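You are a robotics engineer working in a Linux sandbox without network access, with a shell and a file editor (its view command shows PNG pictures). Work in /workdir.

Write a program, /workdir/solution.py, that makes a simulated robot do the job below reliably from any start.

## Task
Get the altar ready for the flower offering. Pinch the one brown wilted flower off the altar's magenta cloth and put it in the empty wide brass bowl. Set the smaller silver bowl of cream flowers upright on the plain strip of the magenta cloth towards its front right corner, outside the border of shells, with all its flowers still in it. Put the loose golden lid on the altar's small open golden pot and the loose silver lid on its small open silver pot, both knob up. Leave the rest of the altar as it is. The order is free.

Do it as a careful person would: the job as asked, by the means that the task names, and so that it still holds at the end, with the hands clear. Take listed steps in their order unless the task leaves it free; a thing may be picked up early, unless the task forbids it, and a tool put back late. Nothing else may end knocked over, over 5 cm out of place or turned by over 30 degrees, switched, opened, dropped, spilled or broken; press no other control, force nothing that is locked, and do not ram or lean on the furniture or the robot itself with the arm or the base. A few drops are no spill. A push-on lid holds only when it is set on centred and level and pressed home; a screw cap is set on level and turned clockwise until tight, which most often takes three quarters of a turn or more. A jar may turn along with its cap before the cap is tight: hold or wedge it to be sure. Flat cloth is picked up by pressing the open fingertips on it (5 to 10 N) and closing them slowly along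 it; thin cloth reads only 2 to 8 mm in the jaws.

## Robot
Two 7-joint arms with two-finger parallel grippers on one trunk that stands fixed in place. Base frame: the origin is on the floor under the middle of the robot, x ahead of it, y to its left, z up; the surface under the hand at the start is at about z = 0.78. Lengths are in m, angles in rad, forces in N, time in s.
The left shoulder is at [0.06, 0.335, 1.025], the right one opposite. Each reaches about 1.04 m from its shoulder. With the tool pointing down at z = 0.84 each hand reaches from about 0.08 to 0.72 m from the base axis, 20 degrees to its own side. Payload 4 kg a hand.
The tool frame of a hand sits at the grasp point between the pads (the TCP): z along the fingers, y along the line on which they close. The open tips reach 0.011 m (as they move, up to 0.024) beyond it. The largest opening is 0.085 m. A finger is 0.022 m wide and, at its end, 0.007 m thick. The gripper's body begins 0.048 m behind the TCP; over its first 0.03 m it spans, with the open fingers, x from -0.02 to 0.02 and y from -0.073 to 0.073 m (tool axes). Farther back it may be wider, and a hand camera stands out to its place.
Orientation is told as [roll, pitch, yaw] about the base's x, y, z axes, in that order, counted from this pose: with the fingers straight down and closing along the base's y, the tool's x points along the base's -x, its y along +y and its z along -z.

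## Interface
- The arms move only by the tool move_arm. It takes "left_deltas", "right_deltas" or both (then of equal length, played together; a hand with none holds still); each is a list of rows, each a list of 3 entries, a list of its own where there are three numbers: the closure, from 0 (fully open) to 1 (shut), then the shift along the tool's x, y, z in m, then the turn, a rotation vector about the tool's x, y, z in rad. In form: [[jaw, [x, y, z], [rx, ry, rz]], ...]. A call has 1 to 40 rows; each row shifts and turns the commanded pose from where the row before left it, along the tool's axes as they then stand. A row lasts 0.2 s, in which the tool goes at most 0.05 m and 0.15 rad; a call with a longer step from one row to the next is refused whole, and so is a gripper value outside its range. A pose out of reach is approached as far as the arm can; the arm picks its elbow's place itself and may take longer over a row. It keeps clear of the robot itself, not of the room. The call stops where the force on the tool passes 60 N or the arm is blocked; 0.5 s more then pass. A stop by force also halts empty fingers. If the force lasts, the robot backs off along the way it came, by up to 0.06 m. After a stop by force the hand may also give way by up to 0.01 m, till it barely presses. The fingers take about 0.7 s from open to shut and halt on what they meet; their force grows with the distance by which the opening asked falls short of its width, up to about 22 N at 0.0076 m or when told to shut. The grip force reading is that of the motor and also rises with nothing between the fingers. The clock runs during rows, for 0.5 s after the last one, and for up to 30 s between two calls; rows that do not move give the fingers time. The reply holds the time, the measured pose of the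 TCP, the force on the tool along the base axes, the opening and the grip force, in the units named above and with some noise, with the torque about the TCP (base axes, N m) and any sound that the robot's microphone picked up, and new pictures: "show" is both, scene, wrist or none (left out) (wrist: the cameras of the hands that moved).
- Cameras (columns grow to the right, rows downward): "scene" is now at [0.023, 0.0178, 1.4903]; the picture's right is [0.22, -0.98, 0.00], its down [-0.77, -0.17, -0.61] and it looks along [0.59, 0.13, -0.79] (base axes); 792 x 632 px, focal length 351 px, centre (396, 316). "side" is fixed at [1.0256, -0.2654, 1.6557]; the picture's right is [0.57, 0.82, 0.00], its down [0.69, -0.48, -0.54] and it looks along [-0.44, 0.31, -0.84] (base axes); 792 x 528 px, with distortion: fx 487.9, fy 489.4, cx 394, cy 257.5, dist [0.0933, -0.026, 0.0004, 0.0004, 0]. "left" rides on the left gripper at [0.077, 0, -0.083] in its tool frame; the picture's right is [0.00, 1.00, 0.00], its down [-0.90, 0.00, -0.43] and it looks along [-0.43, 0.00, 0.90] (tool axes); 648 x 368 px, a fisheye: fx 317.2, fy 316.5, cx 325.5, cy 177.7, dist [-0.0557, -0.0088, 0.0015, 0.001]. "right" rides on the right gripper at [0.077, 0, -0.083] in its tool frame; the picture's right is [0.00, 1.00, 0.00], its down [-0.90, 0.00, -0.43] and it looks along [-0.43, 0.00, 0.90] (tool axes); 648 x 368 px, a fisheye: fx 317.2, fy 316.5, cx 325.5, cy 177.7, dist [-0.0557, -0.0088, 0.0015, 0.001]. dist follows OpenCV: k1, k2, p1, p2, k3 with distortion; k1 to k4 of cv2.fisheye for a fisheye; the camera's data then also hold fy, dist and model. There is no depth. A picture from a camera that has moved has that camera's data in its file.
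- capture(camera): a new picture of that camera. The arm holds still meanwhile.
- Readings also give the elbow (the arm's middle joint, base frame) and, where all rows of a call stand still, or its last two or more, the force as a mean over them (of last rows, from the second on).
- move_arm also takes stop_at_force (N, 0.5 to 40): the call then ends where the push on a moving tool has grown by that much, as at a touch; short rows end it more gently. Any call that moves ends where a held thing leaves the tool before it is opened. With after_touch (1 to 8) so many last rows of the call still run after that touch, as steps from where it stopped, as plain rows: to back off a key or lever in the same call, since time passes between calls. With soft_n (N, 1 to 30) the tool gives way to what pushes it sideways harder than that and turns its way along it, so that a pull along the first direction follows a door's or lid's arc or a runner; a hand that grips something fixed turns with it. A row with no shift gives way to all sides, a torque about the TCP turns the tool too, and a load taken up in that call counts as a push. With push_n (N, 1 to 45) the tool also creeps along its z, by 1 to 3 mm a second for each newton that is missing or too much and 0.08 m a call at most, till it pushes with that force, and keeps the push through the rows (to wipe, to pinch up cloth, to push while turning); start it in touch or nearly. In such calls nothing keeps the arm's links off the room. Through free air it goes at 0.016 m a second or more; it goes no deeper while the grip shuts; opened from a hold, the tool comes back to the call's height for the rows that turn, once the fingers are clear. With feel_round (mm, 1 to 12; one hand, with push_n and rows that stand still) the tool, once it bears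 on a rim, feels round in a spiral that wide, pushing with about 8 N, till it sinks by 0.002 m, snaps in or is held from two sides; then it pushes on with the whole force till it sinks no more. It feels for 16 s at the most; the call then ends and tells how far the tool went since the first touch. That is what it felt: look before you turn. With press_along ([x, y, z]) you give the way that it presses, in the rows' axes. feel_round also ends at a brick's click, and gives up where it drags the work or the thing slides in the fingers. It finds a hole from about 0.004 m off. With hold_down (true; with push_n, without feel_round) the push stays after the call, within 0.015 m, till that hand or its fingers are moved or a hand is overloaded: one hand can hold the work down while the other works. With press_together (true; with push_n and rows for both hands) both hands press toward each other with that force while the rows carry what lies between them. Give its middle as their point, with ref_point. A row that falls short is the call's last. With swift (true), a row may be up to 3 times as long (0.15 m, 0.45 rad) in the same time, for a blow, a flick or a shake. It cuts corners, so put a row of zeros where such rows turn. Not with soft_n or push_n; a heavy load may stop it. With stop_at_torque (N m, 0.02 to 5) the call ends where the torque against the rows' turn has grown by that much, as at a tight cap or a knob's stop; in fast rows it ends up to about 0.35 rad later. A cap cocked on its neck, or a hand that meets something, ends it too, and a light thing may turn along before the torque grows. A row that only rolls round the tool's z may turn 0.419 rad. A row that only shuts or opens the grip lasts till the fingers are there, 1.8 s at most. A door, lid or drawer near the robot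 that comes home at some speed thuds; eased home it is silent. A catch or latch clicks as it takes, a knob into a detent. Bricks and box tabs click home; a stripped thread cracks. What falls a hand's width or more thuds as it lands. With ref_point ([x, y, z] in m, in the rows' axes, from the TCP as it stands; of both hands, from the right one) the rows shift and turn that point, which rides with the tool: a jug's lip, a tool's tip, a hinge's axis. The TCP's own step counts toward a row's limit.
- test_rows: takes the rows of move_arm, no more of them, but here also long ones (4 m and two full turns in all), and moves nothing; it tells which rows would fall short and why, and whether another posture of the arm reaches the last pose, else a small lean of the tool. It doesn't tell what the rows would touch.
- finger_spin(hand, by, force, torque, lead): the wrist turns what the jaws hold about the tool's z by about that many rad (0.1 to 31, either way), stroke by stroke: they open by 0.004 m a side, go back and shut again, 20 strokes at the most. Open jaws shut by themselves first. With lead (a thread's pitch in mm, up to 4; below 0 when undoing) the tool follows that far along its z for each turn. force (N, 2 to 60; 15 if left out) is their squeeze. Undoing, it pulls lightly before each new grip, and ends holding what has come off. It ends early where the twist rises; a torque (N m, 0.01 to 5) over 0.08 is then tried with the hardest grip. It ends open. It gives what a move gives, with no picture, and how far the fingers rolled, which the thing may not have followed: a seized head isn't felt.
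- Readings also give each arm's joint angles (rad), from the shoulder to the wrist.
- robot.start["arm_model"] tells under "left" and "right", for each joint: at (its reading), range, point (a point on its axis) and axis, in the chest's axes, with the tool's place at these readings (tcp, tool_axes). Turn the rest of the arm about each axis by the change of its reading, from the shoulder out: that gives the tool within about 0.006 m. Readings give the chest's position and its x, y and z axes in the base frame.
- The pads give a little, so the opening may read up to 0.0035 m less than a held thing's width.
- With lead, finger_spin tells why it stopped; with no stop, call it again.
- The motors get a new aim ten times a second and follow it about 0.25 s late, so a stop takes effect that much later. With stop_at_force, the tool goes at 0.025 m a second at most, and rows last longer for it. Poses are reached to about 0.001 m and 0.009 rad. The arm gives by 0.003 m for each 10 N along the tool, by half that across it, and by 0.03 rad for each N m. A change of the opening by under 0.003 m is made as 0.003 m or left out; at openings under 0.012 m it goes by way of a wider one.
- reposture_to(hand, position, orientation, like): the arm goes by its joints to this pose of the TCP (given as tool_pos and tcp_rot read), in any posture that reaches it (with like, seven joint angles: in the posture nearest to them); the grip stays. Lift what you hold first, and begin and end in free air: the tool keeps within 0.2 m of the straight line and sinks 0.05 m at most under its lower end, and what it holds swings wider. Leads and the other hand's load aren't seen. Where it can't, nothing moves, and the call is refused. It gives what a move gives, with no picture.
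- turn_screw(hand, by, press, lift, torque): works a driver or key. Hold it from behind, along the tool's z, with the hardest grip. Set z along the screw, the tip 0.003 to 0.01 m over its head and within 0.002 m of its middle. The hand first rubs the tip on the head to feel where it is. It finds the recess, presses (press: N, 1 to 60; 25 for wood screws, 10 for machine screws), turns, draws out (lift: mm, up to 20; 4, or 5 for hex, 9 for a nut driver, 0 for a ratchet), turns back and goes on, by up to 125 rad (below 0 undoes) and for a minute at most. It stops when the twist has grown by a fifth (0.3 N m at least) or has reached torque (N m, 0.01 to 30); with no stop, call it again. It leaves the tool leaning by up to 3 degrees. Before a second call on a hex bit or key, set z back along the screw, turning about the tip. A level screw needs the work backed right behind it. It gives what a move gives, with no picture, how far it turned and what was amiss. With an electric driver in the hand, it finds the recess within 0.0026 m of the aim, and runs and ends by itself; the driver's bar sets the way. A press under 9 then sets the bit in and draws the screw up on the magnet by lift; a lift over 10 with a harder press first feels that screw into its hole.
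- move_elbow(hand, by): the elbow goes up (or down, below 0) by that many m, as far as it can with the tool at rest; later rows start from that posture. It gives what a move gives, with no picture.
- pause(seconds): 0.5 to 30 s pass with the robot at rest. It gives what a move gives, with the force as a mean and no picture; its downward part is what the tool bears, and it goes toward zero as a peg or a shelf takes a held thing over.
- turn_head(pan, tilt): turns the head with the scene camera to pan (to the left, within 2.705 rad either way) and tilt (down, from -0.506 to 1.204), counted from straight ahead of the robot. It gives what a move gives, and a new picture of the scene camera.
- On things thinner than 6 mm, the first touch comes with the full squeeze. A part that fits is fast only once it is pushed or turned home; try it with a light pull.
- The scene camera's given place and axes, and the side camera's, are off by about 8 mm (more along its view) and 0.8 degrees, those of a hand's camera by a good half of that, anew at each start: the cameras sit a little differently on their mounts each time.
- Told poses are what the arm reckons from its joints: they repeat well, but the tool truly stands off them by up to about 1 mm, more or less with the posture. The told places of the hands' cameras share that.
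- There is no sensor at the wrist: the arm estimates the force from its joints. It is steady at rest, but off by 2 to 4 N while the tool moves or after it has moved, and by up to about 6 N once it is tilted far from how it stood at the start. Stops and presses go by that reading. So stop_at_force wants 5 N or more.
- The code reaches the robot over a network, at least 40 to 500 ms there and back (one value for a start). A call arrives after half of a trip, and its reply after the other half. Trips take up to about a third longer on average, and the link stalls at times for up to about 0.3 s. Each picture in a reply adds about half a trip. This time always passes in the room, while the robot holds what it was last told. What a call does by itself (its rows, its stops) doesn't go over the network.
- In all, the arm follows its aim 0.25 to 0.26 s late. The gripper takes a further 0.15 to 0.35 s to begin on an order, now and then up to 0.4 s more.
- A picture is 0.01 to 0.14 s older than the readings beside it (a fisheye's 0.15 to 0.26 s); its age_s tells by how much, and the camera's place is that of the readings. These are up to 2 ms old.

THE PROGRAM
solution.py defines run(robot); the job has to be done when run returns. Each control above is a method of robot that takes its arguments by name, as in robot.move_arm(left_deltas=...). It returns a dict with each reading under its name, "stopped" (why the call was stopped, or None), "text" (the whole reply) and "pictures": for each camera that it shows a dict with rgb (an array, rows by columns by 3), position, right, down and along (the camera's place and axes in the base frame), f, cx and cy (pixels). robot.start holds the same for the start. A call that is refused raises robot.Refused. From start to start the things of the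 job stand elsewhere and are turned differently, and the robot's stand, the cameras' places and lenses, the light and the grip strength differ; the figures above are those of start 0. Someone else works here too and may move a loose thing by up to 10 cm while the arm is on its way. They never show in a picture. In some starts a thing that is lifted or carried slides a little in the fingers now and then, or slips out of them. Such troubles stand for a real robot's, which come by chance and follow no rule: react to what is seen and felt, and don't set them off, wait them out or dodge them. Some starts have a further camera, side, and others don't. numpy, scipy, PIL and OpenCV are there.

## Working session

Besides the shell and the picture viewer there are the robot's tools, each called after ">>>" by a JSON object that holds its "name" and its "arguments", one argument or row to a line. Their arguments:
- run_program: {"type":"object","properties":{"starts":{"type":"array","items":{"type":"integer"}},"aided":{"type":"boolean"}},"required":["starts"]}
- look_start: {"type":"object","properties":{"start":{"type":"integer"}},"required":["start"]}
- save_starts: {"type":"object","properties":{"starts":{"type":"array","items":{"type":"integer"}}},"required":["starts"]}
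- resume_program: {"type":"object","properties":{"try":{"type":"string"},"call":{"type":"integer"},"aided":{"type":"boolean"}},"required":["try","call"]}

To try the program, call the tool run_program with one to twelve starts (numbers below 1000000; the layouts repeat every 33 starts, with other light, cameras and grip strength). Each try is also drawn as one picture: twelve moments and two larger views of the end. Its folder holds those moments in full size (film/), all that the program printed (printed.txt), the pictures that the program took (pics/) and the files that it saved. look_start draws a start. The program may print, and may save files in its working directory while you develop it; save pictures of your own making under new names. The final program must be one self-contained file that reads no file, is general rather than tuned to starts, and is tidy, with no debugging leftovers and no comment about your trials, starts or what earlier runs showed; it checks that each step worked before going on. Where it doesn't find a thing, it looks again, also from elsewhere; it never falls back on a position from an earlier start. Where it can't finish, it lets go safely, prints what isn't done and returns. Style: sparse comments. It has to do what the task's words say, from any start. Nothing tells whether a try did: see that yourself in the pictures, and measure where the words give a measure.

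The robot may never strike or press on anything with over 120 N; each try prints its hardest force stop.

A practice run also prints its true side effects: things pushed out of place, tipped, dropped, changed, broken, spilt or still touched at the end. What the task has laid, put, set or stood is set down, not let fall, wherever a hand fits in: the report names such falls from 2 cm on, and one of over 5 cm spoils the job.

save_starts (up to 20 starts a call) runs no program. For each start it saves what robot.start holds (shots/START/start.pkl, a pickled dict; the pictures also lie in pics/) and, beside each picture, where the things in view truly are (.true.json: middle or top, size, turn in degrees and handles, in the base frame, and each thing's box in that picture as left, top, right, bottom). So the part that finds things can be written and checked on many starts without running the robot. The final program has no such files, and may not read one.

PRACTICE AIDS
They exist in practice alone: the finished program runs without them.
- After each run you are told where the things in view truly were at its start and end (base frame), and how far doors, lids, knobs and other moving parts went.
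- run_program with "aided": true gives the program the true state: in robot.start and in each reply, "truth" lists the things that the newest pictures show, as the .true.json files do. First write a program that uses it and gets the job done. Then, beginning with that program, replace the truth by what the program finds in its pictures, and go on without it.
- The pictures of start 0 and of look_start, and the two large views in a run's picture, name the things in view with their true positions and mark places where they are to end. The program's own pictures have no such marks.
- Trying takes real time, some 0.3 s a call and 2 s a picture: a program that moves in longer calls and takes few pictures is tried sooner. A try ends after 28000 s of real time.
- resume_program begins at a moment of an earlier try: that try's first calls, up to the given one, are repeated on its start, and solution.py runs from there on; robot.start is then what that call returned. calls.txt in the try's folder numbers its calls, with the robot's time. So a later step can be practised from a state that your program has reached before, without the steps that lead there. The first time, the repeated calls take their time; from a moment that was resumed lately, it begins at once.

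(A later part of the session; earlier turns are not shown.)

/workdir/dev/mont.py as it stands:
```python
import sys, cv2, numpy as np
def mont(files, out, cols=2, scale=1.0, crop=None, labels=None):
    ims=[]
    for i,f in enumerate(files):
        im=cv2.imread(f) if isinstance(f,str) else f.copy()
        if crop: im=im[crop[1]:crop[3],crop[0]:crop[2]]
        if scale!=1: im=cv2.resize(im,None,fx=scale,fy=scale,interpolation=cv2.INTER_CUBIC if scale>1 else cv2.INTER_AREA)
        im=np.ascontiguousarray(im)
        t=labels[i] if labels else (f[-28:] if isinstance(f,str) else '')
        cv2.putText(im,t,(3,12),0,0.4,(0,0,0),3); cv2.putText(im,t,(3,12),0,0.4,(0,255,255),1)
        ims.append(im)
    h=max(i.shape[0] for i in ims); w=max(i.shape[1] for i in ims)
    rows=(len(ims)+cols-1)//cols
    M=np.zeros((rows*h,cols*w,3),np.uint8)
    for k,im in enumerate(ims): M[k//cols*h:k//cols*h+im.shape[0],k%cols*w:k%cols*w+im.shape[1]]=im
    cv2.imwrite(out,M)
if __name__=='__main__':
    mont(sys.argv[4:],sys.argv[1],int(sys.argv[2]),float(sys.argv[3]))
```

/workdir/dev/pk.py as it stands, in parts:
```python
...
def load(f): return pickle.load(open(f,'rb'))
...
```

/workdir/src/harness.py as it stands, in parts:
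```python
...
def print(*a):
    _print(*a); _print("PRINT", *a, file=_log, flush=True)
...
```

>>> {"name": "run_program", "arguments": {
  "starts": [219,220,221,223,224,225,226,227,228,229,230,238]
}}

```text
start 219: the program ran to its end; ended at 327 s after 176 calls; force stops 0; side effects: none; picture: runs/037_start219/film.png
truly, at the start (base frame, m): wilted jasmine flower middle [0.72, -0.191, 0.857], turned -90.0 degrees; brass offering bowl middle [0.515, -0.085, 0.802], turned -90.0 degrees; small flower bowl middle [0.62, -0.001, 0.797], turned -90.0 degrees; magenta cloth top [0.765, -0.213, 0.855], turned -92.0 degrees; golden turmeric pot lid middle [0.417, 0.054, 0.792], turned 177.0 degrees; golden turmeric pot middle [0.748, 0.219, 0.868], turned 27.0 degrees; silver kumkum pot lid middle [0.378, 0.29, 0.799], turned 51.0 degrees; silver kumkum pot middle [0.867, 0.201, 0.867], turned 56.0 degrees; white tube rack middle [0.517, -0.375, 0.9], turned -88.0 degrees; shallow white basket middle [0.517, -0.375, 0.953], turned -88.0 degrees; teaspoon middle [0.495, 0.085, 0.787], turned -82.0 degrees; cowrie shell middle [0.708, 0.14, 0.86], turned 92.0 degrees; cowrie shell middle [0.706, 0.118, 0.859], turned 93.0 degrees; cowrie shell middle [0.707, 0.088, 0.86], turned -97.0 degrees; cowrie shell middle [0.728, 0.146, 0.859], turned 1.0 degrees; cream jasmine flower middle [0.615, 0.016, 0.808], turned 176.0 degrees
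truly, at the end (base frame, m): wilted jasmine flower middle [0.514, -0.086, 0.787], turned -4.0 degrees; brass offering bowl middle [0.515, -0.085, 0.802], turned -90.0 degrees; small flower bowl middle [0.762, -0.214, 0.872], turned -95.0 degrees; magenta cloth top [0.765, -0.213, 0.855], turned -92.0 degrees; golden turmeric pot lid middle [0.747, 0.219, 0.89], turned -158.0 degrees; golden turmeric pot middle [0.748, 0.219, 0.868], turned 25.0 degrees; silver kumkum pot lid middle [0.865, 0.201, 0.896], turned 57.0 degrees; silver kumkum pot middle [0.864, 0.201, 0.867], turned 56.0 degrees; white tube rack middle [0.517, -0.375, 0.9], turned -88.0 degrees; shallow white basket middle [0.517, -0.375, 0.953], turned -88.0 degrees; tamarind paste dish middle [0.51, 0.49, 0.787], turned -90.0 degrees; long cotton wick middle [0.537, 0.612, 0.84], turned -150.0 degrees; soap paste dish middle [0.51, -0.578, 0.787], turned -90.0 degrees; brass oil lamp middle [0.55, 0.62, 0.815], turned -150.0 degrees; steel water pot middle [0.635, -0.432, 0.813], turned -90.0 degrees; steel water jug middle [0.55, -0.68, 0.843], turned -90.0 degrees
the flower bowl slipped out of the fingers
the silver lid slipped out of the fingers
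The altar is ready.

start 220: the program ran to its end; ended at 281 s after 165 calls; force stops 0; side effects: none; picture: runs/037_start220/film.png
truly, at the start (base frame, m): wilted jasmine flower middle [0.707, -0.239, 0.857], turned 132.0 degrees; brass offering bowl middle [0.515, -0.135, 0.802], turned -90.0 degrees; small flower bowl middle [0.62, -0.051, 0.797], turned -90.0 degrees; magenta cloth top [0.765, -0.262, 0.855], turned -92.0 degrees; golden turmeric pot lid middle [0.399, 0.061, 0.792], turned -178.0 degrees; golden turmeric pot middle [0.76, 0.149, 0.868], turned -90.0 degrees; silver kumkum pot lid middle [0.468, 0.272, 0.799], turned 102.0 degrees; silver kumkum pot middle [0.825, 0.152, 0.867], turned -112.0 degrees; white tube rack middle [0.517, -0.425, 0.9], turned -88.0 degrees; shallow white basket middle [0.517, -0.425, 0.953], turned -88.0 degrees; teaspoon middle [0.495, 0.035, 0.787], turned -82.0 degrees; cowrie shell middle [0.708, 0.091, 0.86], turned 92.0 degrees; cowrie shell middle [0.706, 0.068, 0.859], turned 93.0 degrees; soap paste dish middle [0.51, -0.628, 0.787], turned -90.0 degrees; cowrie shell middle [0.707, 0.038, 0.86], turned -97.0 degrees; cowrie shell middle [0.728, 0.096, 0.859], turned 1.0 degrees
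truly, at the end (base frame, m): wilted jasmine flower middle [0.512, -0.138, 0.787], turned -142.0 degrees; brass offering bowl middle [0.515, -0.135, 0.802], turned -90.0 degrees; small flower bowl middle [0.766, -0.264, 0.872], turned -71.0 degrees; magenta cloth top [0.765, -0.262, 0.855], turned -92.0 degrees; golden turmeric pot lid middle [0.759, 0.149, 0.89], turned -160.0 degrees; golden turmeric pot middle [0.76, 0.149, 0.868], turned -90.0 degrees; silver kumkum pot lid middle [0.825, 0.151, 0.896], turned 99.0 degrees; silver kumkum pot middle [0.825, 0.152, 0.867], turned -112.0 degrees; white tube rack middle [0.517, -0.425, 0.9], turned -88.0 degrees; shallow white basket middle [0.517, -0.425, 0.953], turned -88.0 degrees; tamarind paste dish middle [0.51, 0.44, 0.787], turned -90.0 degrees; long cotton wick middle [0.536, 0.562, 0.84], turned -150.0 degrees; brass oil lamp middle [0.55, 0.57, 0.815], turned -150.0 degrees; soap paste dish middle [0.51, -0.628, 0.787], turned -90.0 degrees; steel water pot middle [0.636, -0.482, 0.813], turned -90.0 degrees
The altar is ready.

start 221: the program ran to its end; ended at 253 s after 160 calls; force stops 0; side effects: none; picture: runs/037_start221/film.png
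truly, at the start (base frame, m): wilted jasmine flower middle [0.72, -0.191, 0.857], turned -90.0 degrees; brass offering bowl middle [0.515, -0.085, 0.802], turned -90.0 degrees; small flower bowl middle [0.62, -0.001, 0.797], turned -90.0 degrees; magenta cloth top [0.765, -0.213, 0.855], turned -92.0 degrees; golden turmeric pot lid middle [0.48, 0.226, 0.792], turned 53.0 degrees; golden turmeric pot middle [0.762, 0.214, 0.868], turned -144.0 degrees; silver kumkum pot lid middle [0.455, 0.336, 0.799], turned -93.0 degrees; silver kumkum pot middle [0.848, 0.196, 0.867], turned -90.0 degrees; white tube rack middle [0.517, -0.375, 0.9], turned -88.0 degrees; shallow white basket middle [0.517, -0.375, 0.953], turned -88.0 degrees; teaspoon middle [0.495, 0.085, 0.787], turned -82.0 degrees; soap paste dish middle [0.51, -0.578, 0.787], turned -90.0 degrees; steel water jug middle [0.55, -0.68, 0.843], turned -90.0 degrees; cowrie shell middle [0.708, 0.14, 0.86], turned 92.0 degrees; oiled cotton wick middle [0.682, 0.31, 0.824], turned -70.0 degrees; cowrie shell middle [0.706, 0.118, 0.859], turned 93.0 degrees
truly, at the end (base frame, m): wilted jasmine flower middle [0.513, -0.086, 0.787], turned -4.0 degrees; brass offering bowl middle [0.515, -0.085, 0.802], turned -90.0 degrees; small flower bowl middle [0.766, -0.213, 0.872], turned -72.0 degrees; magenta cloth top [0.765, -0.213, 0.855], turned -92.0 degrees; golden turmeric pot lid middle [0.761, 0.214, 0.89], turned 58.0 degrees; golden turmeric pot middle [0.762, 0.214, 0.868], turned -144.0 degrees; silver kumkum pot lid middle [0.849, 0.196, 0.896], turned -104.0 degrees; silver kumkum pot middle [0.848, 0.195, 0.867], turned -90.0 degrees; white tube rack middle [0.517, -0.375, 0.9], turned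 -88.0 degrees; shallow white basket middle [0.517, -0.375, 0.953], turned -88.0 degrees; tamarind paste dish middle [0.51, 0.49, 0.787], turned -90.0 degrees; long cotton wick middle [0.537, 0.612, 0.84], turned -150.0 degrees; soap paste dish middle [0.51, -0.578, 0.787], turned -90.0 degrees; brass oil lamp middle [0.55, 0.62, 0.815], turned -150.0 degrees; steel water jug middle [0.55, -0.68, 0.843], turned -90.0 degrees; steel water pot middle [0.635, -0.432, 0.813], turned -90.0 degrees
The altar is ready.

start 223: the program ran to its end; ended at 282 s after 157 calls; force stops 0; side effects: none; picture: runs/037_start223/film.png
truly, at the start (base frame, m): wilted jasmine flower middle [0.72, -0.191, 0.857], turned -90.0 degrees; brass offering bowl middle [0.515, -0.085, 0.802], turned -90.0 degrees; small flower bowl middle [0.62, -0.001, 0.797], turned -90.0 degrees; magenta cloth top [0.765, -0.213, 0.855], turned -92.0 degrees; golden turmeric pot lid middle [0.426, 0.055, 0.792], turned -54.0 degrees; golden turmeric pot middle [0.729, 0.202, 0.868], turned -51.0 degrees; silver kumkum pot lid middle [0.318, 0.197, 0.799], turned -15.0 degrees; silver kumkum pot middle [0.805, 0.213, 0.867], turned -51.0 degrees; white tube rack middle [0.517, -0.375, 0.9], turned -88.0 degrees; shallow white basket middle [0.517, -0.375, 0.953], turned -88.0 degrees; oiled cotton wick middle [0.682, 0.31, 0.824], turned -70.0 degrees; cowrie shell middle [0.708, 0.14, 0.86], turned 92.0 degrees; cowrie shell middle [0.706, 0.118, 0.859], turned 93.0 degrees; oiled cotton wick middle [0.713, 0.307, 0.824], turned -54.0 degrees; cowrie shell middle [0.728, 0.146, 0.859], turned 1.0 degrees; camphor lump middle [0.692, 0.354, 0.816], turned -48.0 degrees
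truly, at the end (base frame, m): wilted jasmine flower middle [0.514, -0.086, 0.787], turned 7.0 degrees; brass offering bowl middle [0.515, -0.085, 0.802], turned -90.0 degrees; small flower bowl middle [0.764, -0.214, 0.872], turned -64.0 degrees; magenta cloth top [0.765, -0.213, 0.855], turned -92.0 degrees; golden turmeric pot lid middle [0.729, 0.202, 0.889], turned -32.0 degrees; golden turmeric pot middle [0.729, 0.202, 0.867], turned -52.0 degrees; silver kumkum pot lid middle [0.806, 0.214, 0.896], turned 72.0 degrees; silver kumkum pot middle [0.805, 0.214, 0.867], turned -50.0 degrees; white tube rack middle [0.517, -0.375, 0.9], turned -88.0 degrees; shallow white basket middle [0.517, -0.375, 0.953], turned -88.0 degrees; tamarind paste dish middle [0.51, 0.49, 0.787], turned -90.0 degrees; long cotton wick middle [0.537, 0.612, 0.84], turned -150.0 degrees; soap paste dish middle [0.51, -0.578, 0.787], turned -90.0 degrees; brass oil lamp middle [0.55, 0.62, 0.815], turned -150.0 degrees; steel water pot middle [0.635, -0.432, 0.813], turned -90.0 degrees; steel water jug middle [0.55, -0.68, 0.843], turned -90.0 degrees
The altar is ready.

start 224: the program ran to its end; ended at 239 s after 138 calls; force stops 0; side effects: none; picture: runs/037_start224/film.png
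truly, at the start (base frame, m): wilted jasmine flower middle [0.72, -0.241, 0.857], turned -90.0 degrees; brass offering bowl middle [0.515, -0.135, 0.802], turned -90.0 degrees; small flower bowl middle [0.62, -0.051, 0.797], turned -90.0 degrees; magenta cloth top [0.765, -0.263, 0.855], turned -92.0 degrees; golden turmeric pot lid middle [0.426, 0.084, 0.792], turned 51.0 degrees; golden turmeric pot middle [0.76, 0.149, 0.868], turned -90.0 degrees; silver kumkum pot lid middle [0.42, 0.26, 0.799], turned 27.0 degrees; silver kumkum pot middle [0.825, 0.149, 0.867], turned 173.0 degrees; white tube rack middle [0.517, -0.425, 0.9], turned -88.0 degrees; shallow white basket middle [0.517, -0.425, 0.953], turned -88.0 degrees; soap paste dish middle [0.51, -0.628, 0.787], turned -90.0 degrees; teaspoon middle [0.495, 0.035, 0.787], turned -82.0 degrees; steel water jug middle [0.55, -0.73, 0.843], turned -90.0 degrees; cowrie shell middle [0.708, 0.09, 0.86], turned 92.0 degrees; cowrie shell middle [0.706, 0.068, 0.859], turned 93.0 degrees; cowrie shell middle [0.707, 0.038, 0.86], turned -97.0 degrees
truly, at the end (base frame, m): wilted jasmine flower middle [0.514, -0.136, 0.787], turned -4.0 degrees; brass offering bowl middle [0.515, -0.135, 0.802], turned -90.0 degrees; small flower bowl middle [0.762, -0.265, 0.872], turned -70.0 degrees; magenta cloth top [0.765, -0.263, 0.855], turned -92.0 degrees; golden turmeric pot lid middle [0.76, 0.148, 0.89], turned 70.0 degrees; golden turmeric pot middle [0.76, 0.149, 0.868], turned -90.0 degrees; silver kumkum pot lid middle [0.825, 0.149, 0.896], turned 54.0 degrees; silver kumkum pot middle [0.825, 0.149, 0.867], turned 173.0 degrees; white tube rack middle [0.517, -0.425, 0.9], turned -88.0 degrees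; shallow white basket middle [0.517, -0.425, 0.953], turned -88.0 degrees; long cotton wick middle [0.537, 0.562, 0.84], turned -150.0 degrees; tamarind paste dish middle [0.51, 0.44, 0.787], turned -90.0 degrees; brass oil lamp middle [0.55, 0.57, 0.815], turned -150.0 degrees; soap paste dish middle [0.51, -0.628, 0.787], turned -90.0 degrees; steel water pot middle [0.635, -0.482, 0.813], turned -90.0 degrees
The altar is ready.

start 225: the program ran to its end; ended at 266 s after 156 calls; force stops 0; side effects: bowl flower was pushed out of place; picture: runs/037_start225/film.png
truly, at the start (base frame, m): wilted jasmine flower middle [0.709, -0.247, 0.857], turned -111.0 degrees; brass offering bowl middle [0.515, -0.135, 0.802], turned -90.0 degrees; small flower bowl middle [0.62, -0.051, 0.797], turned -90.0 degrees; magenta cloth top [0.765, -0.263, 0.855], turned -92.0 degrees; golden turmeric pot lid middle [0.406, 0.117, 0.792], turned -3.0 degrees; golden turmeric pot middle [0.76, 0.149, 0.868], turned -90.0 degrees; silver kumkum pot lid middle [0.426, 0.034, 0.799], turned 118.0 degrees; silver kumkum pot middle [0.866, 0.171, 0.867], turned 81.0 degrees; white tube rack middle [0.517, -0.425, 0.9], turned -88.0 degrees; shallow white basket middle [0.517, -0.425, 0.953], turned -88.0 degrees; teaspoon middle [0.495, 0.035, 0.787], turned -82.0 degrees; cowrie shell middle [0.708, 0.09, 0.86], turned 92.0 degrees; cowrie shell middle [0.706, 0.068, 0.859], turned 93.0 degrees; cowrie shell middle [0.707, 0.038, 0.86], turned -97.0 degrees; cowrie shell middle [0.728, 0.096, 0.859], turned 1.0 degrees; soap paste dish middle [0.51, -0.628, 0.787], turned -90.0 degrees
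truly, at the end (base frame, m): wilted jasmine flower middle [0.515, -0.136, 0.787], turned -45.0 degrees; brass offering bowl middle [0.515, -0.135, 0.802], turned -90.0 degrees; small flower bowl middle [0.764, -0.264, 0.872], turned -41.0 degrees; magenta cloth top [0.765, -0.263, 0.855], turned -92.0 degrees; golden turmeric pot lid middle [0.759, 0.149, 0.89], turned 12.0 degrees; golden turmeric pot middle [0.76, 0.148, 0.868], turned -90.0 degrees; silver kumkum pot lid middle [0.865, 0.171, 0.896], turned 145.0 degrees; silver kumkum pot middle [0.866, 0.171, 0.867], turned 80.0 degrees; white tube rack middle [0.517, -0.425, 0.9], turned -88.0 degrees; shallow white basket middle [0.517, -0.425, 0.953], turned -88.0 degrees; long cotton wick middle [0.537, 0.562, 0.84], turned -150.0 degrees; tamarind paste dish middle [0.51, 0.44, 0.787], turned -90.0 degrees; brass oil lamp middle [0.55, 0.57, 0.815], turned -150.0 degrees; soap paste dish middle [0.51, -0.628, 0.787], turned -90.0 degrees; steel water pot middle [0.635, -0.482, 0.813], turned -90.0 degrees
truly, parts that move: alcove light switch rocker turns from -7 (shut) to 7 (open) degrees: 7 at the start, 7 to 7 on the way, 7 at the end
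the flower bowl slipped out of the fingers
The altar is ready.

start 226: the program ran to its end; ended at 230 s after 140 calls; force stops 0; side effects: none; picture: runs/037_start226/film.png
truly, at the start (base frame, m): wilted jasmine flower middle [0.712, -0.258, 0.857], turned 51.0 degrees; brass offering bowl middle [0.515, -0.135, 0.802], turned -90.0 degrees; small flower bowl middle [0.62, -0.051, 0.797], turned -90.0 degrees; magenta cloth top [0.765, -0.263, 0.855], turned -92.0 degrees; golden turmeric pot lid middle [0.399, 0.101, 0.792], turned -150.0 degrees; golden turmeric pot middle [0.703, 0.153, 0.868], turned -175.0 degrees; silver kumkum pot lid middle [0.536, 0.2, 0.799], turned 32.0 degrees; silver kumkum pot middle [0.824, 0.167, 0.867], turned -38.0 degrees; white tube rack middle [0.517, -0.425, 0.9], turned -88.0 degrees; shallow white basket middle [0.517, -0.425, 0.953], turned -88.0 degrees; teaspoon middle [0.495, 0.035, 0.787], turned -82.0 degrees; cowrie shell middle [0.708, 0.09, 0.86], turned 92.0 degrees; cowrie shell middle [0.706, 0.068, 0.859], turned 93.0 degrees; cowrie shell middle [0.707, 0.038, 0.86], turned -97.0 degrees; cream jasmine flower middle [0.615, -0.034, 0.808], turned 176.0 degrees; cream jasmine flower middle [0.602, -0.051, 0.808], turned -24.0 degrees
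truly, at the end (base frame, m): wilted jasmine flower middle [0.514, -0.136, 0.787], turned 65.0 degrees; brass offering bowl middle [0.515, -0.135, 0.802], turned -90.0 degrees; small flower bowl middle [0.764, -0.265, 0.872], turned -71.0 degrees; magenta cloth top [0.765, -0.263, 0.855], turned -92.0 degrees; golden turmeric pot lid middle [0.703, 0.153, 0.889], turned -130.0 degrees; golden turmeric pot middle [0.703, 0.153, 0.868], turned -175.0 degrees; silver kumkum pot lid middle [0.824, 0.167, 0.896], turned 14.0 degrees; silver kumkum pot middle [0.823, 0.166, 0.867], turned -38.0 degrees; white tube rack middle [0.517, -0.425, 0.9], turned -88.0 degrees; shallow white basket middle [0.517, -0.425, 0.953], turned -88.0 degrees; tamarind paste dish middle [0.51, 0.44, 0.787], turned -90.0 degrees; long cotton wick middle [0.537, 0.562, 0.84], turned -150.0 degrees; brass oil lamp middle [0.55, 0.57, 0.815], turned -150.0 degrees; soap paste dish middle [0.51, -0.628, 0.787], turned -90.0 degrees; steel water pot middle [0.635, -0.482, 0.813], turned -90.0 degrees
The altar is ready.

start 227: the program ran to its end; ended at 268 s after 146 calls; force stops 0; side effects: none; picture: runs/037_start227/film.png
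truly, at the start (base frame, m): wilted jasmine flower middle [0.701, -0.29, 0.858], turned 110.0 degrees; brass offering bowl middle [0.515, -0.185, 0.802], turned -90.0 degrees; small flower bowl middle [0.62, -0.101, 0.797], turned -90.0 degrees; magenta cloth top [0.765, -0.313, 0.855], turned -92.0 degrees; golden turmeric pot lid middle [0.566, -0.003, 0.792], turned 10.0 degrees; golden turmeric pot middle [0.712, 0.117, 0.868], turned 64.0 degrees; silver kumkum pot lid middle [0.433, -0.033, 0.799], turned -83.0 degrees; silver kumkum pot middle [0.848, 0.096, 0.867], turned -90.0 degrees; white tube rack middle [0.517, -0.475, 0.9], turned -88.0 degrees; shallow white basket middle [0.517, -0.475, 0.953], turned -88.0 degrees; soap paste dish middle [0.51, -0.678, 0.787], turned -90.0 degrees; steel water jug middle [0.55, -0.78, 0.843], turned -90.0 degrees; teaspoon middle [0.495, -0.015, 0.787], turned -82.0 degrees
truly, at the end (base frame, m): wilted jasmine flower middle [0.451, -0.16, 0.787], turned -160.0 degrees; brass offering bowl middle [0.451, -0.16, 0.802], turned -88.0 degrees; small flower bowl middle [0.763, -0.315, 0.872], turned -73.0 degrees; magenta cloth top [0.765, -0.313, 0.855], turned -92.0 degrees; golden turmeric pot lid middle [0.711, 0.116, 0.89], turned 25.0 degrees; golden turmeric pot middle [0.712, 0.117, 0.868], turned 64.0 degrees; silver kumkum pot lid middle [0.85, 0.096, 0.896], turned -51.0 degrees; silver kumkum pot middle [0.849, 0.096, 0.867], turned -89.0 degrees; white tube rack middle [0.517, -0.475, 0.9], turned -88.0 degrees; shallow white basket middle [0.517, -0.475, 0.953], turned -88.0 degrees; long cotton wick middle [0.537, 0.512, 0.84], turned -150.0 degrees; tamarind paste dish middle [0.51, 0.39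, 0.787], turned -90.0 degrees; brass oil lamp middle [0.55, 0.52, 0.815], turned -150.0 degrees
The altar is ready.

start 228: the program ran to its end; ended at 261 s after 162 calls; force stops 0; side effects: none; picture: runs/037_start228/film.png
truly, at the start (base frame, m): wilted jasmine flower middle [0.735, -0.182, 0.857], turned 86.0 degrees; brass offering bowl middle [0.515, -0.085, 0.802], turned -90.0 degrees; small flower bowl middle [0.62, -0.001, 0.797], turned -90.0 degrees; magenta cloth top [0.765, -0.213, 0.855], turned -92.0 degrees; golden turmeric pot lid middle [0.56, 0.247, 0.792], turned -147.0 degrees; golden turmeric pot middle [0.727, 0.218, 0.868], turned -65.0 degrees; silver kumkum pot lid middle [0.414, 0.353, 0.799], turned 163.0 degrees; silver kumkum pot middle [0.824, 0.203, 0.867], turned 54.0 degrees; cowrie shell middle [0.708, 0.14, 0.86], turned 92.0 degrees; white tube rack middle [0.517, -0.375, 0.9], turned -88.0 degrees; cowrie shell middle [0.706, 0.118, 0.859], turned 93.0 degrees; oiled cotton wick middle [0.682, 0.31, 0.824], turned -70.0 degrees; cowrie shell middle [0.728, 0.146, 0.859], turned 1.0 degrees; teaspoon middle [0.495, 0.085, 0.787], turned -82.0 degrees; cowrie shell middle [0.707, 0.088, 0.86], turned -97.0 degrees; shallow white basket middle [0.517, -0.375, 0.953], turned -88.0 degrees
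truly, at the end (base frame, m): wilted jasmine flower middle [0.46, -0.137, 0.787], turned -180.0 degrees; brass offering bowl middle [0.462, -0.136, 0.802], turned -90.0 degrees; small flower bowl middle [0.764, -0.215, 0.872], turned -63.0 degrees; magenta cloth top [0.765, -0.213, 0.855], turned -92.0 degrees; golden turmeric pot lid middle [0.726, 0.218, 0.89], turned 152.0 degrees; golden turmeric pot middle [0.727, 0.218, 0.868], turned -65.0 degrees; silver kumkum pot lid middle [0.826, 0.203, 0.896], turned -170.0 degrees; silver kumkum pot middle [0.824, 0.203, 0.867], turned 53.0 degrees; white tube rack middle [0.517, -0.375, 0.9], turned -88.0 degrees; shallow white basket middle [0.517, -0.375, 0.953], turned -88.0 degrees; tamarind paste dish middle [0.51, 0.49, 0.787], turned -90.0 degrees; long cotton wick middle [0.537, 0.612, 0.84], turned -150.0 degrees; soap paste dish middle [0.51, -0.578, 0.787], turned -90.0 degrees; brass oil lamp middle [0.55, 0.62, 0.815], turned -150.0 degrees; steel water pot middle [0.635, -0.432, 0.813], turned -90.0 degrees; steel water jug middle [0.55, -0.68, 0.843], turned -90.0 degrees
The altar is ready.

start 229: the program ran to its end; ended at 259 s after 152 calls; force stops 0; side effects: none; picture: runs/037_start229/film.png
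truly, at the start (base frame, m): wilted jasmine flower middle [0.72, -0.241, 0.857], turned -89.0 degrees; brass offering bowl middle [0.515, -0.135, 0.802], turned -90.0 degrees; small flower bowl middle [0.62, -0.051, 0.797], turned -90.0 degrees; magenta cloth top [0.765, -0.263, 0.855], turned -92.0 degrees; golden turmeric pot lid middle [0.399, 0.024, 0.792], turned 55.0 degrees; golden turmeric pot middle [0.76, 0.149, 0.868], turned -90.0 degrees; silver kumkum pot lid middle [0.335, 0.124, 0.799], turned -171.0 degrees; silver kumkum pot middle [0.848, 0.146, 0.867], turned -90.0 degrees; white tube rack middle [0.517, -0.425, 0.9], turned -88.0 degrees; shallow white basket middle [0.517, -0.425, 0.953], turned -88.0 degrees; cowrie shell middle [0.696, -0.173, 0.86], turned 92.0 degrees; cowrie shell middle [0.706, -0.193, 0.86], turned -1.0 degrees; cowrie shell middle [0.698, -0.148, 0.859], turned 87.0 degrees; cowrie shell middle [0.731, -0.193, 0.859], turned 177.0 degrees; cowrie shell middle [0.699, -0.122, 0.86], turned -93.0 degrees; cowrie shell middle [0.702, -0.097, 0.86], turned 86.0 degrees
truly, at the end (base frame, m): wilted jasmine flower middle [0.514, -0.136, 0.787], turned -3.0 degrees; brass offering bowl middle [0.515, -0.135, 0.802], turned -90.0 degrees; small flower bowl middle [0.763, -0.264, 0.872], turned -69.0 degrees; magenta cloth top [0.765, -0.263, 0.855], turned -92.0 degrees; golden turmeric pot lid middle [0.759, 0.149, 0.89], turned 89.0 degrees; golden turmeric pot middle [0.76, 0.149, 0.868], turned -88.0 degrees; silver kumkum pot lid middle [0.849, 0.147, 0.896], turned -110.0 degrees; silver kumkum pot middle [0.848, 0.146, 0.867], turned -90.0 degrees; white tube rack middle [0.517, -0.425, 0.9], turned -88.0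 degrees; shallow white basket middle [0.517, -0.425, 0.953], turned -88.0 degrees; long cotton wick middle [0.537, 0.562, 0.84], turned -150.0 degrees; tamarind paste dish middle [0.51, 0.44, 0.787], turned -90.0 degrees; brass oil lamp middle [0.55, 0.57, 0.815], turned -150.0 degrees; soap paste dish middle [0.51, -0.628, 0.787], turned -90.0 degrees; steel water pot middle [0.635, -0.482, 0.813], turned -90.0 degrees
The altar is ready.

start 230: the program ran to its end; ended at 326 s after 163 calls; force stops 0; side effects: none; picture: runs/037_start230/film.png
truly, at the start (base frame, m): wilted jasmine flower middle [0.72, -0.191, 0.857], turned -90.0 degrees; brass offering bowl middle [0.498, -0.094, 0.802], turned -25.0 degrees; small flower bowl middle [0.62, -0.001, 0.797], turned -90.0 degrees; magenta cloth top [0.765, -0.213, 0.855], turned -92.0 degrees; golden turmeric pot lid middle [0.406, 0.285, 0.792], turned -134.0 degrees; golden turmeric pot middle [0.752, 0.22, 0.868], turned 36.0 degrees; silver kumkum pot lid middle [0.374, 0.108, 0.799], turned 47.0 degrees; silver kumkum pot middle [0.848, 0.196, 0.867], turned -90.0 degrees; white tube rack middle [0.517, -0.375, 0.9], turned -88.0 degrees; shallow white basket middle [0.517, -0.375, 0.953], turned -88.0 degrees; soap paste dish middle [0.51, -0.578, 0.787], turned -90.0 degrees; steel water jug middle [0.55, -0.68, 0.843], turned -90.0 degrees; teaspoon middle [0.495, 0.085, 0.787], turned -82.0 degrees; copper cup middle [0.54, -0.8, 0.818], turned -90.0 degrees; cowrie shell middle [0.708, 0.14, 0.86], turned 92.0 degrees; steel water pot middle [0.635, -0.432, 0.813], turned -90.0 degrees
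truly, at the end (base frame, m): wilted jasmine flower middle [0.497, -0.095, 0.787], turned -4.0 degrees; brass offering bowl middle [0.498, -0.094, 0.802], turned -25.0 degrees; small flower bowl middle [0.764, -0.213, 0.872], turned -73.0 degrees; magenta cloth top [0.765, -0.213, 0.855], turned -92.0 degrees; golden turmeric pot lid middle [0.752, 0.22, 0.89], turned -118.0 degrees; golden turmeric pot middle [0.752, 0.219, 0.868], turned 36.0 degrees; silver kumkum pot lid middle [0.848, 0.195, 0.896], turned 76.0 degrees; silver kumkum pot middle [0.848, 0.196, 0.867], turned -90.0 degrees; white tube rack middle [0.517, -0.375, 0.9], turned -88.0 degrees; shallow white basket middle [0.517, -0.375, 0.953], turned -88.0 degrees; tamarind paste dish middle [0.51, 0.49, 0.787], turned -90.0 degrees; long cotton wick middle [0.537, 0.612, 0.84], turned -150.0 degrees; soap paste dish middle [0.51, -0.578, 0.787], turned -90.0 degrees; brass oil lamp middle [0.55, 0.62, 0.815], turned -150.0 degrees; steel water jug middle [0.55, -0.68, 0.843], turned -90.0 degrees; steel water pot middle [0.635, -0.432, 0.813], turned -90.0 degrees
The altar is ready.

start 238: the program ran to its end; ended at 247 s after 145 calls; force stops 0; side effects: none; picture: runs/037_start238/film.png
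truly, at the start (base frame, m): wilted jasmine flower middle [0.702, -0.205, 0.858], turned -58.0 degrees; brass offering bowl middle [0.515, -0.085, 0.802], turned -90.0 degrees; small flower bowl middle [0.62, -0.001, 0.797], turned -90.0 degrees; magenta cloth top [0.765, -0.213, 0.855], turned -92.0 degrees; golden turmeric pot lid middle [0.377, 0.132, 0.792], turned 69.0 degrees; golden turmeric pot middle [0.711, 0.196, 0.868], turned 5.0 degrees; silver kumkum pot lid middle [0.332, 0.334, 0.799], turned 115.0 degrees; silver kumkum pot middle [0.803, 0.211, 0.867], turned -105.0 degrees; white tube rack middle [0.517, -0.375, 0.9], turned -88.0 degrees; shallow white basket middle [0.517, -0.375, 0.953], turned -88.0 degrees; oiled cotton wick middle [0.682, 0.31, 0.824], turned -70.0 degrees; cowrie shell middle [0.708, 0.14, 0.86], turned 92.0 degrees; oiled cotton wick middle [0.713, 0.307, 0.824], turned -54.0 degrees; camphor lump middle [0.692, 0.354, 0.816], turned -48.0 degrees; five-wick brass lamp middle [0.65, 0.346, 0.802], turned -90.0 degrees; cowrie shell middle [0.706, 0.118, 0.859], turned 93.0 degrees
truly, at the end (base frame, m): wilted jasmine flower middle [0.515, -0.086, 0.787], turned -40.0 degrees; brass offering bowl middle [0.515, -0.085, 0.802], turned -90.0 degrees; small flower bowl middle [0.766, -0.216, 0.872], turned -71.0 degrees; magenta cloth top [0.765, -0.213, 0.855], turned -92.0 degrees; golden turmeric pot lid middle [0.711, 0.196, 0.89], turned 91.0 degrees; golden turmeric pot middle [0.711, 0.196, 0.868], turned 5.0 degrees; silver kumkum pot lid middle [0.804, 0.211, 0.896], turned -172.0 degrees; silver kumkum pot middle [0.803, 0.211, 0.867], turned -102.0 degrees; white tube rack middle [0.517, -0.375, 0.9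], turned -88.0 degrees; shallow white basket middle [0.517, -0.375, 0.953], turned -88.0 degrees; tamarind paste dish middle [0.51, 0.49, 0.787], turned -90.0 degrees; long cotton wick middle [0.537, 0.612, 0.84], turned -150.0 degrees; soap paste dish middle [0.51, -0.578, 0.787], turned -90.0 degrees; brass oil lamp middle [0.55, 0.62, 0.815], turned -150.0 degrees; steel water jug middle [0.55, -0.68, 0.843], turned -90.0 degrees; steel water pot middle [0.635, -0.432, 0.813], turned -90.0 degrees
The altar is ready.
```

```bash
cd /workdir; mkdir -p dev/keep && for s in 219 220 221 223 224 225 226 227 228 229 230 238; do mkdir -p dev/keep/$s; cp runs/037_start$s/pics/*right* dev/keep/$s/; done; ls runs/037_start225/pics | grep png | tr '\n' ' '; ls runs/037_start219/pics | grep png | tr '\n' ' '; ls runs/037_start225/film; cat src/dropbowl.py; cat runs/030*/printed.txt
```

```text
000_left.png 000_right.png 000_scene.png 000_side.png 005_scene.png 006_scene.png 011_right.png 015_right.png 018_right.png 022_right.png 026_right.png 030_right.png 033_right.png 037_right.png 063_right.png 070_right.png 074_right.png 090_right.png 093_right.png 102_right.png 114_right.png 121_left.png 125_left.png 128_left.png 132_left.png 135_left.png 139_left.png 142_left.png 145_left.png 153_left.png 163_left.png 167_left.png 174_left.png 184_left.png 000_left.png 000_right.png 000_scene.png 000_side.png 005_scene.png 006_scene.png 011_right.png 015_right.png 019_right.png 023_right.png 027_right.png 031_right.png 035_right.png 039_right.png 070_right.png 077_right.png 081_right.png 098_right.png 102_right.png 109_right.png 121_right.png 128_left.png 132_left.png 135_left.png 139_left.png 142_left.png 146_left.png 149_left.png 152_left.png 167_left.png 170_left.png 177_left.png 187_left.png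 192_left.png 199_left.png 208_left.png 00_0s.png
01_13s.png
02_26s.png
03_53s.png
04_72s.png
05_90s.png
06_110s.png
07_129s.png
08_160s.png
09_199s.png
10_235s.png
11_266s.png


# ===== emulated bowl drops (development only) =====
_PENDING = ["flower bowl"]
_play0 = Arm._play
def _play_drop(self, poses, **options):
    if self.load and self.load.name in _PENDING and "travel" in [f.function for f in _inspect.stack()[:5]]:
        _PENDING.remove(self.load.name)
        rng = np.random.default_rng(int(abs(self.robot.start["right_tool_pos"][0]) * 1e4 + abs(self.robot.start["left_tool_pos"][1]) * 1e8))
        want = rng.uniform(0.055, 0.09)
        poses = [self.aim, *poses]
        hs = [(t + a @ self.load.foot)[2] - COUNTER for t, a in poses]
        want = min(want, max(hs) - 1e-4)
        k = next(i for i, g in enumerate(hs) if g > want)
        _play0(self, poses[1:k] + [between(poses[k - 1], poses[k], (want - hs[k - 1]) / (hs[k] - hs[k - 1]))])
        width = self.width
        self.grip(0.08)
        print("(emulated drop)", self.load.name, np.round(self.tcp, 3), round(want, 3))
        self.grip(width)
        self.halted = True
        return False
    return _play0(self, poses, **options)
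Arm._play = _play_drop
_init3 = Job.__init__
def _init4(self, robot):
    _init3(self, robot); self.undone = self.undone[:2]
Job.__init__ = _init4
_cal = Job.calibrate
def _cal2(self, arm):
    if arm is self.left: raise Impasse("(right side only)")
    _cal(self, arm)
Job.calibrate = _cal2
(emulated drop) flower bowl [ 0.619 -0.15   0.879] 0.068
the flower bowl slipped out of the fingers
(right side only)
The altar is ready.
END golden off 169 z 0.792 tilt 0; silver off 437 z 0.799 tilt 0; flower off 0; bowl off 1 tilt 0
(emulated drop) flower bowl [ 0.616 -0.198  0.878] 0.065
the flower bowl slipped out of the fingers
(right side only)
The altar is ready.
END golden off 382 z 0.792 tilt 0; silver off 513 z 0.799 tilt 0; flower off 1; bowl off 1 tilt 0
(emulated drop) flower bowl [ 0.625 -0.15   0.895] 0.083
the flower bowl slipped out of the fingers
(right side only)
The altar is ready.
END golden off 352 z 0.792 tilt 0; silver off 482 z 0.799 tilt 0; flower off 2; bowl off 1 tilt 0
(emulated drop) flower bowl [ 0.619 -0.175  0.881] 0.068
the flower bowl slipped out of the fingers
(right side only)
The altar is ready.
END golden off 198 z 0.792 tilt 0; silver off 445 z 0.799 tilt 0; flower off 1; bowl off 2 tilt 0
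(emulated drop) flower bowl [ 0.619 -0.25   0.878] 0.066
the flower bowl slipped out of the fingers
(right side only)
The altar is ready.
END golden off 290 z 0.792 tilt 0; silver off 449 z 0.799 tilt 0; flower off 2; bowl off 3 tilt 0
(emulated drop) flower bowl [ 0.618 -0.251  0.878] 0.065
the flower bowl slipped out of the fingers
(right side only)
The altar is ready.
END golden off 132 z 0.792 tilt 0; silver off 414 z 0.799 tilt 0; flower off 0; bowl off 2 tilt 0
```

View /workdir/runs/037_start225/film.png

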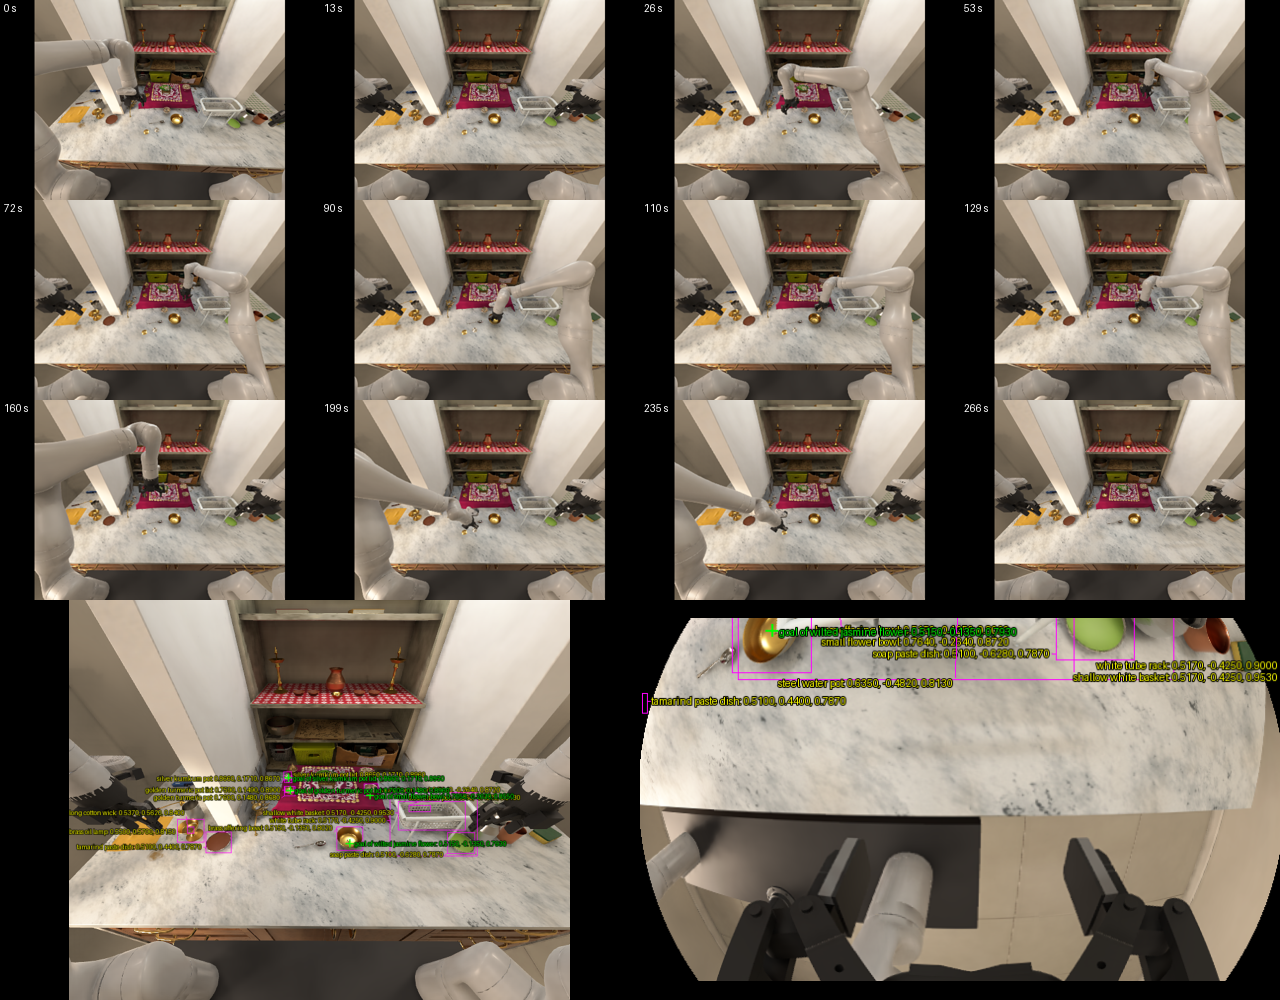

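```bash
cd /workdir && python3 dev/mont.py dev/o.png 2 1.15 dev/keep/225/{074,090,093,102,114}_right.png dev/keep/219/098_right.png; sed -n 60,78p runs/037_start225/calls.txt | tr '\n' ';'; for n in 090 093; do python3 -c "
import json;print(json.load(open('dev/keep/225/${n}_right.json'))['position'])"; done
```

```text
60 97.7 s move_arm;61 101.0 s move_arm;62 103.5 s move_arm;63 106.4 s move_arm;64 107.6 s pause;65 108.7 s pause;66 109.8 s pause;67 111.0 s pause;68 112.7 s move_arm;69 114.3 s move_arm;70 116.3 s move_arm;71 117.4 s pause;72 117.6 s capture;73 120.0 s move_arm;74 121.1 s pause;75 121.3 s capture;76 122.6 s move_arm;77 125.9 s move_arm;78 128.0 s move_arm;[0.5667, -0.1506, 1.0707]
[0.6877, -0.1904, 0.9555]
```

View /workdir/dev/o.png

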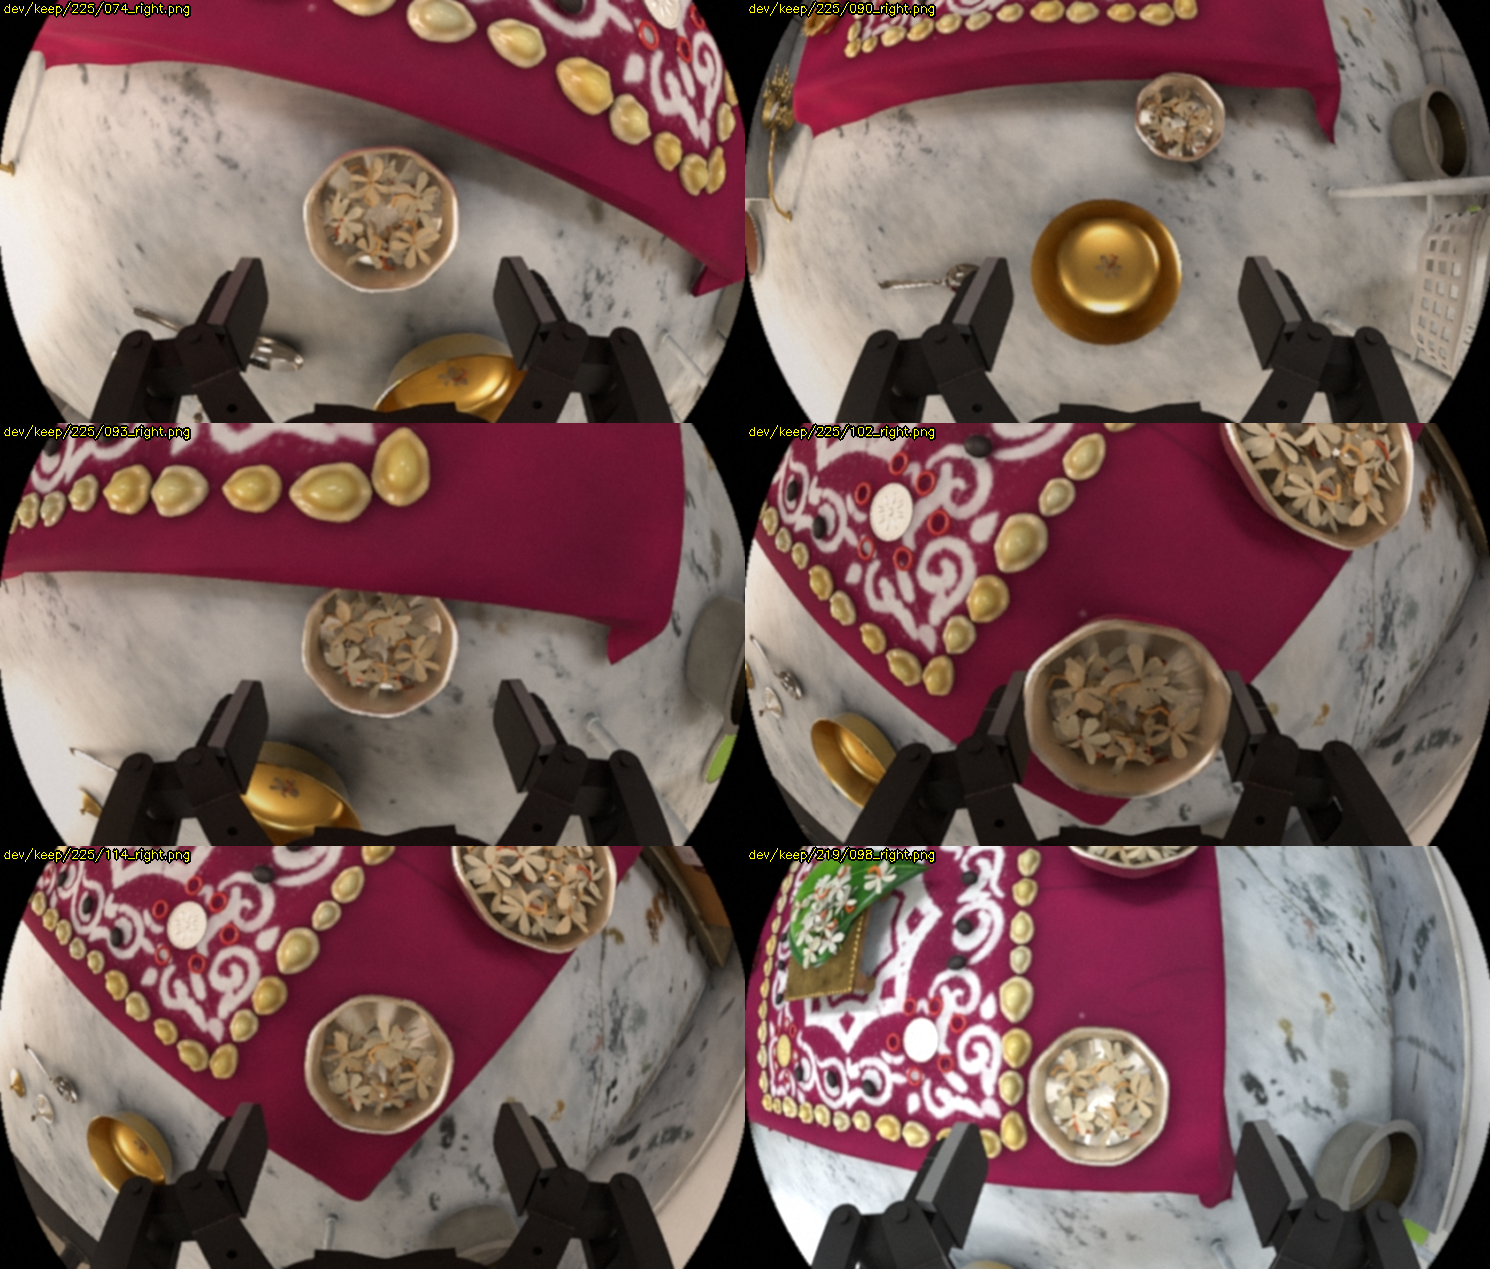

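```bash
cd /workdir && cmp solution.py dev/sol_037.py && wc -l solution.py src/*.py && cat dev/build.sh && grep -n "bowl_fell\|lost_at" src/*.py
```

```text
  1316 solution.py
   109 src/a_head.py
   121 src/b_view.py
   277 src/c_find.py
    12 src/cheat.py
   184 src/d_arm.py
    21 src/drop.py
    32 src/dropbowl.py
    26 src/droplid.py
   625 src/e_job.py
    88 src/harness.py
    16 src/probe.py
    29 src/tiltexp.py
  2856 total
#!/bin/bash
cd /workdir; cat src/a_head.py src/b_view.py src/c_find.py src/d_arm.py src/e_job.py "$@" > solution.py; python3 -c "import solution"
src/e_job.py:17:        self.lost_at = {}
src/e_job.py:18:        self.bowl_fell = False
src/e_job.py:302:            self.places[name] = self.lost_at[name] = arm.tcp + arm.axes @ arm.load.foot
src/e_job.py:406:        self.bowl_fell |= self.lost_at.get(name, place)[2] > place[2] + 0.04
src/e_job.py:622:    if job.bowl_fell:
```

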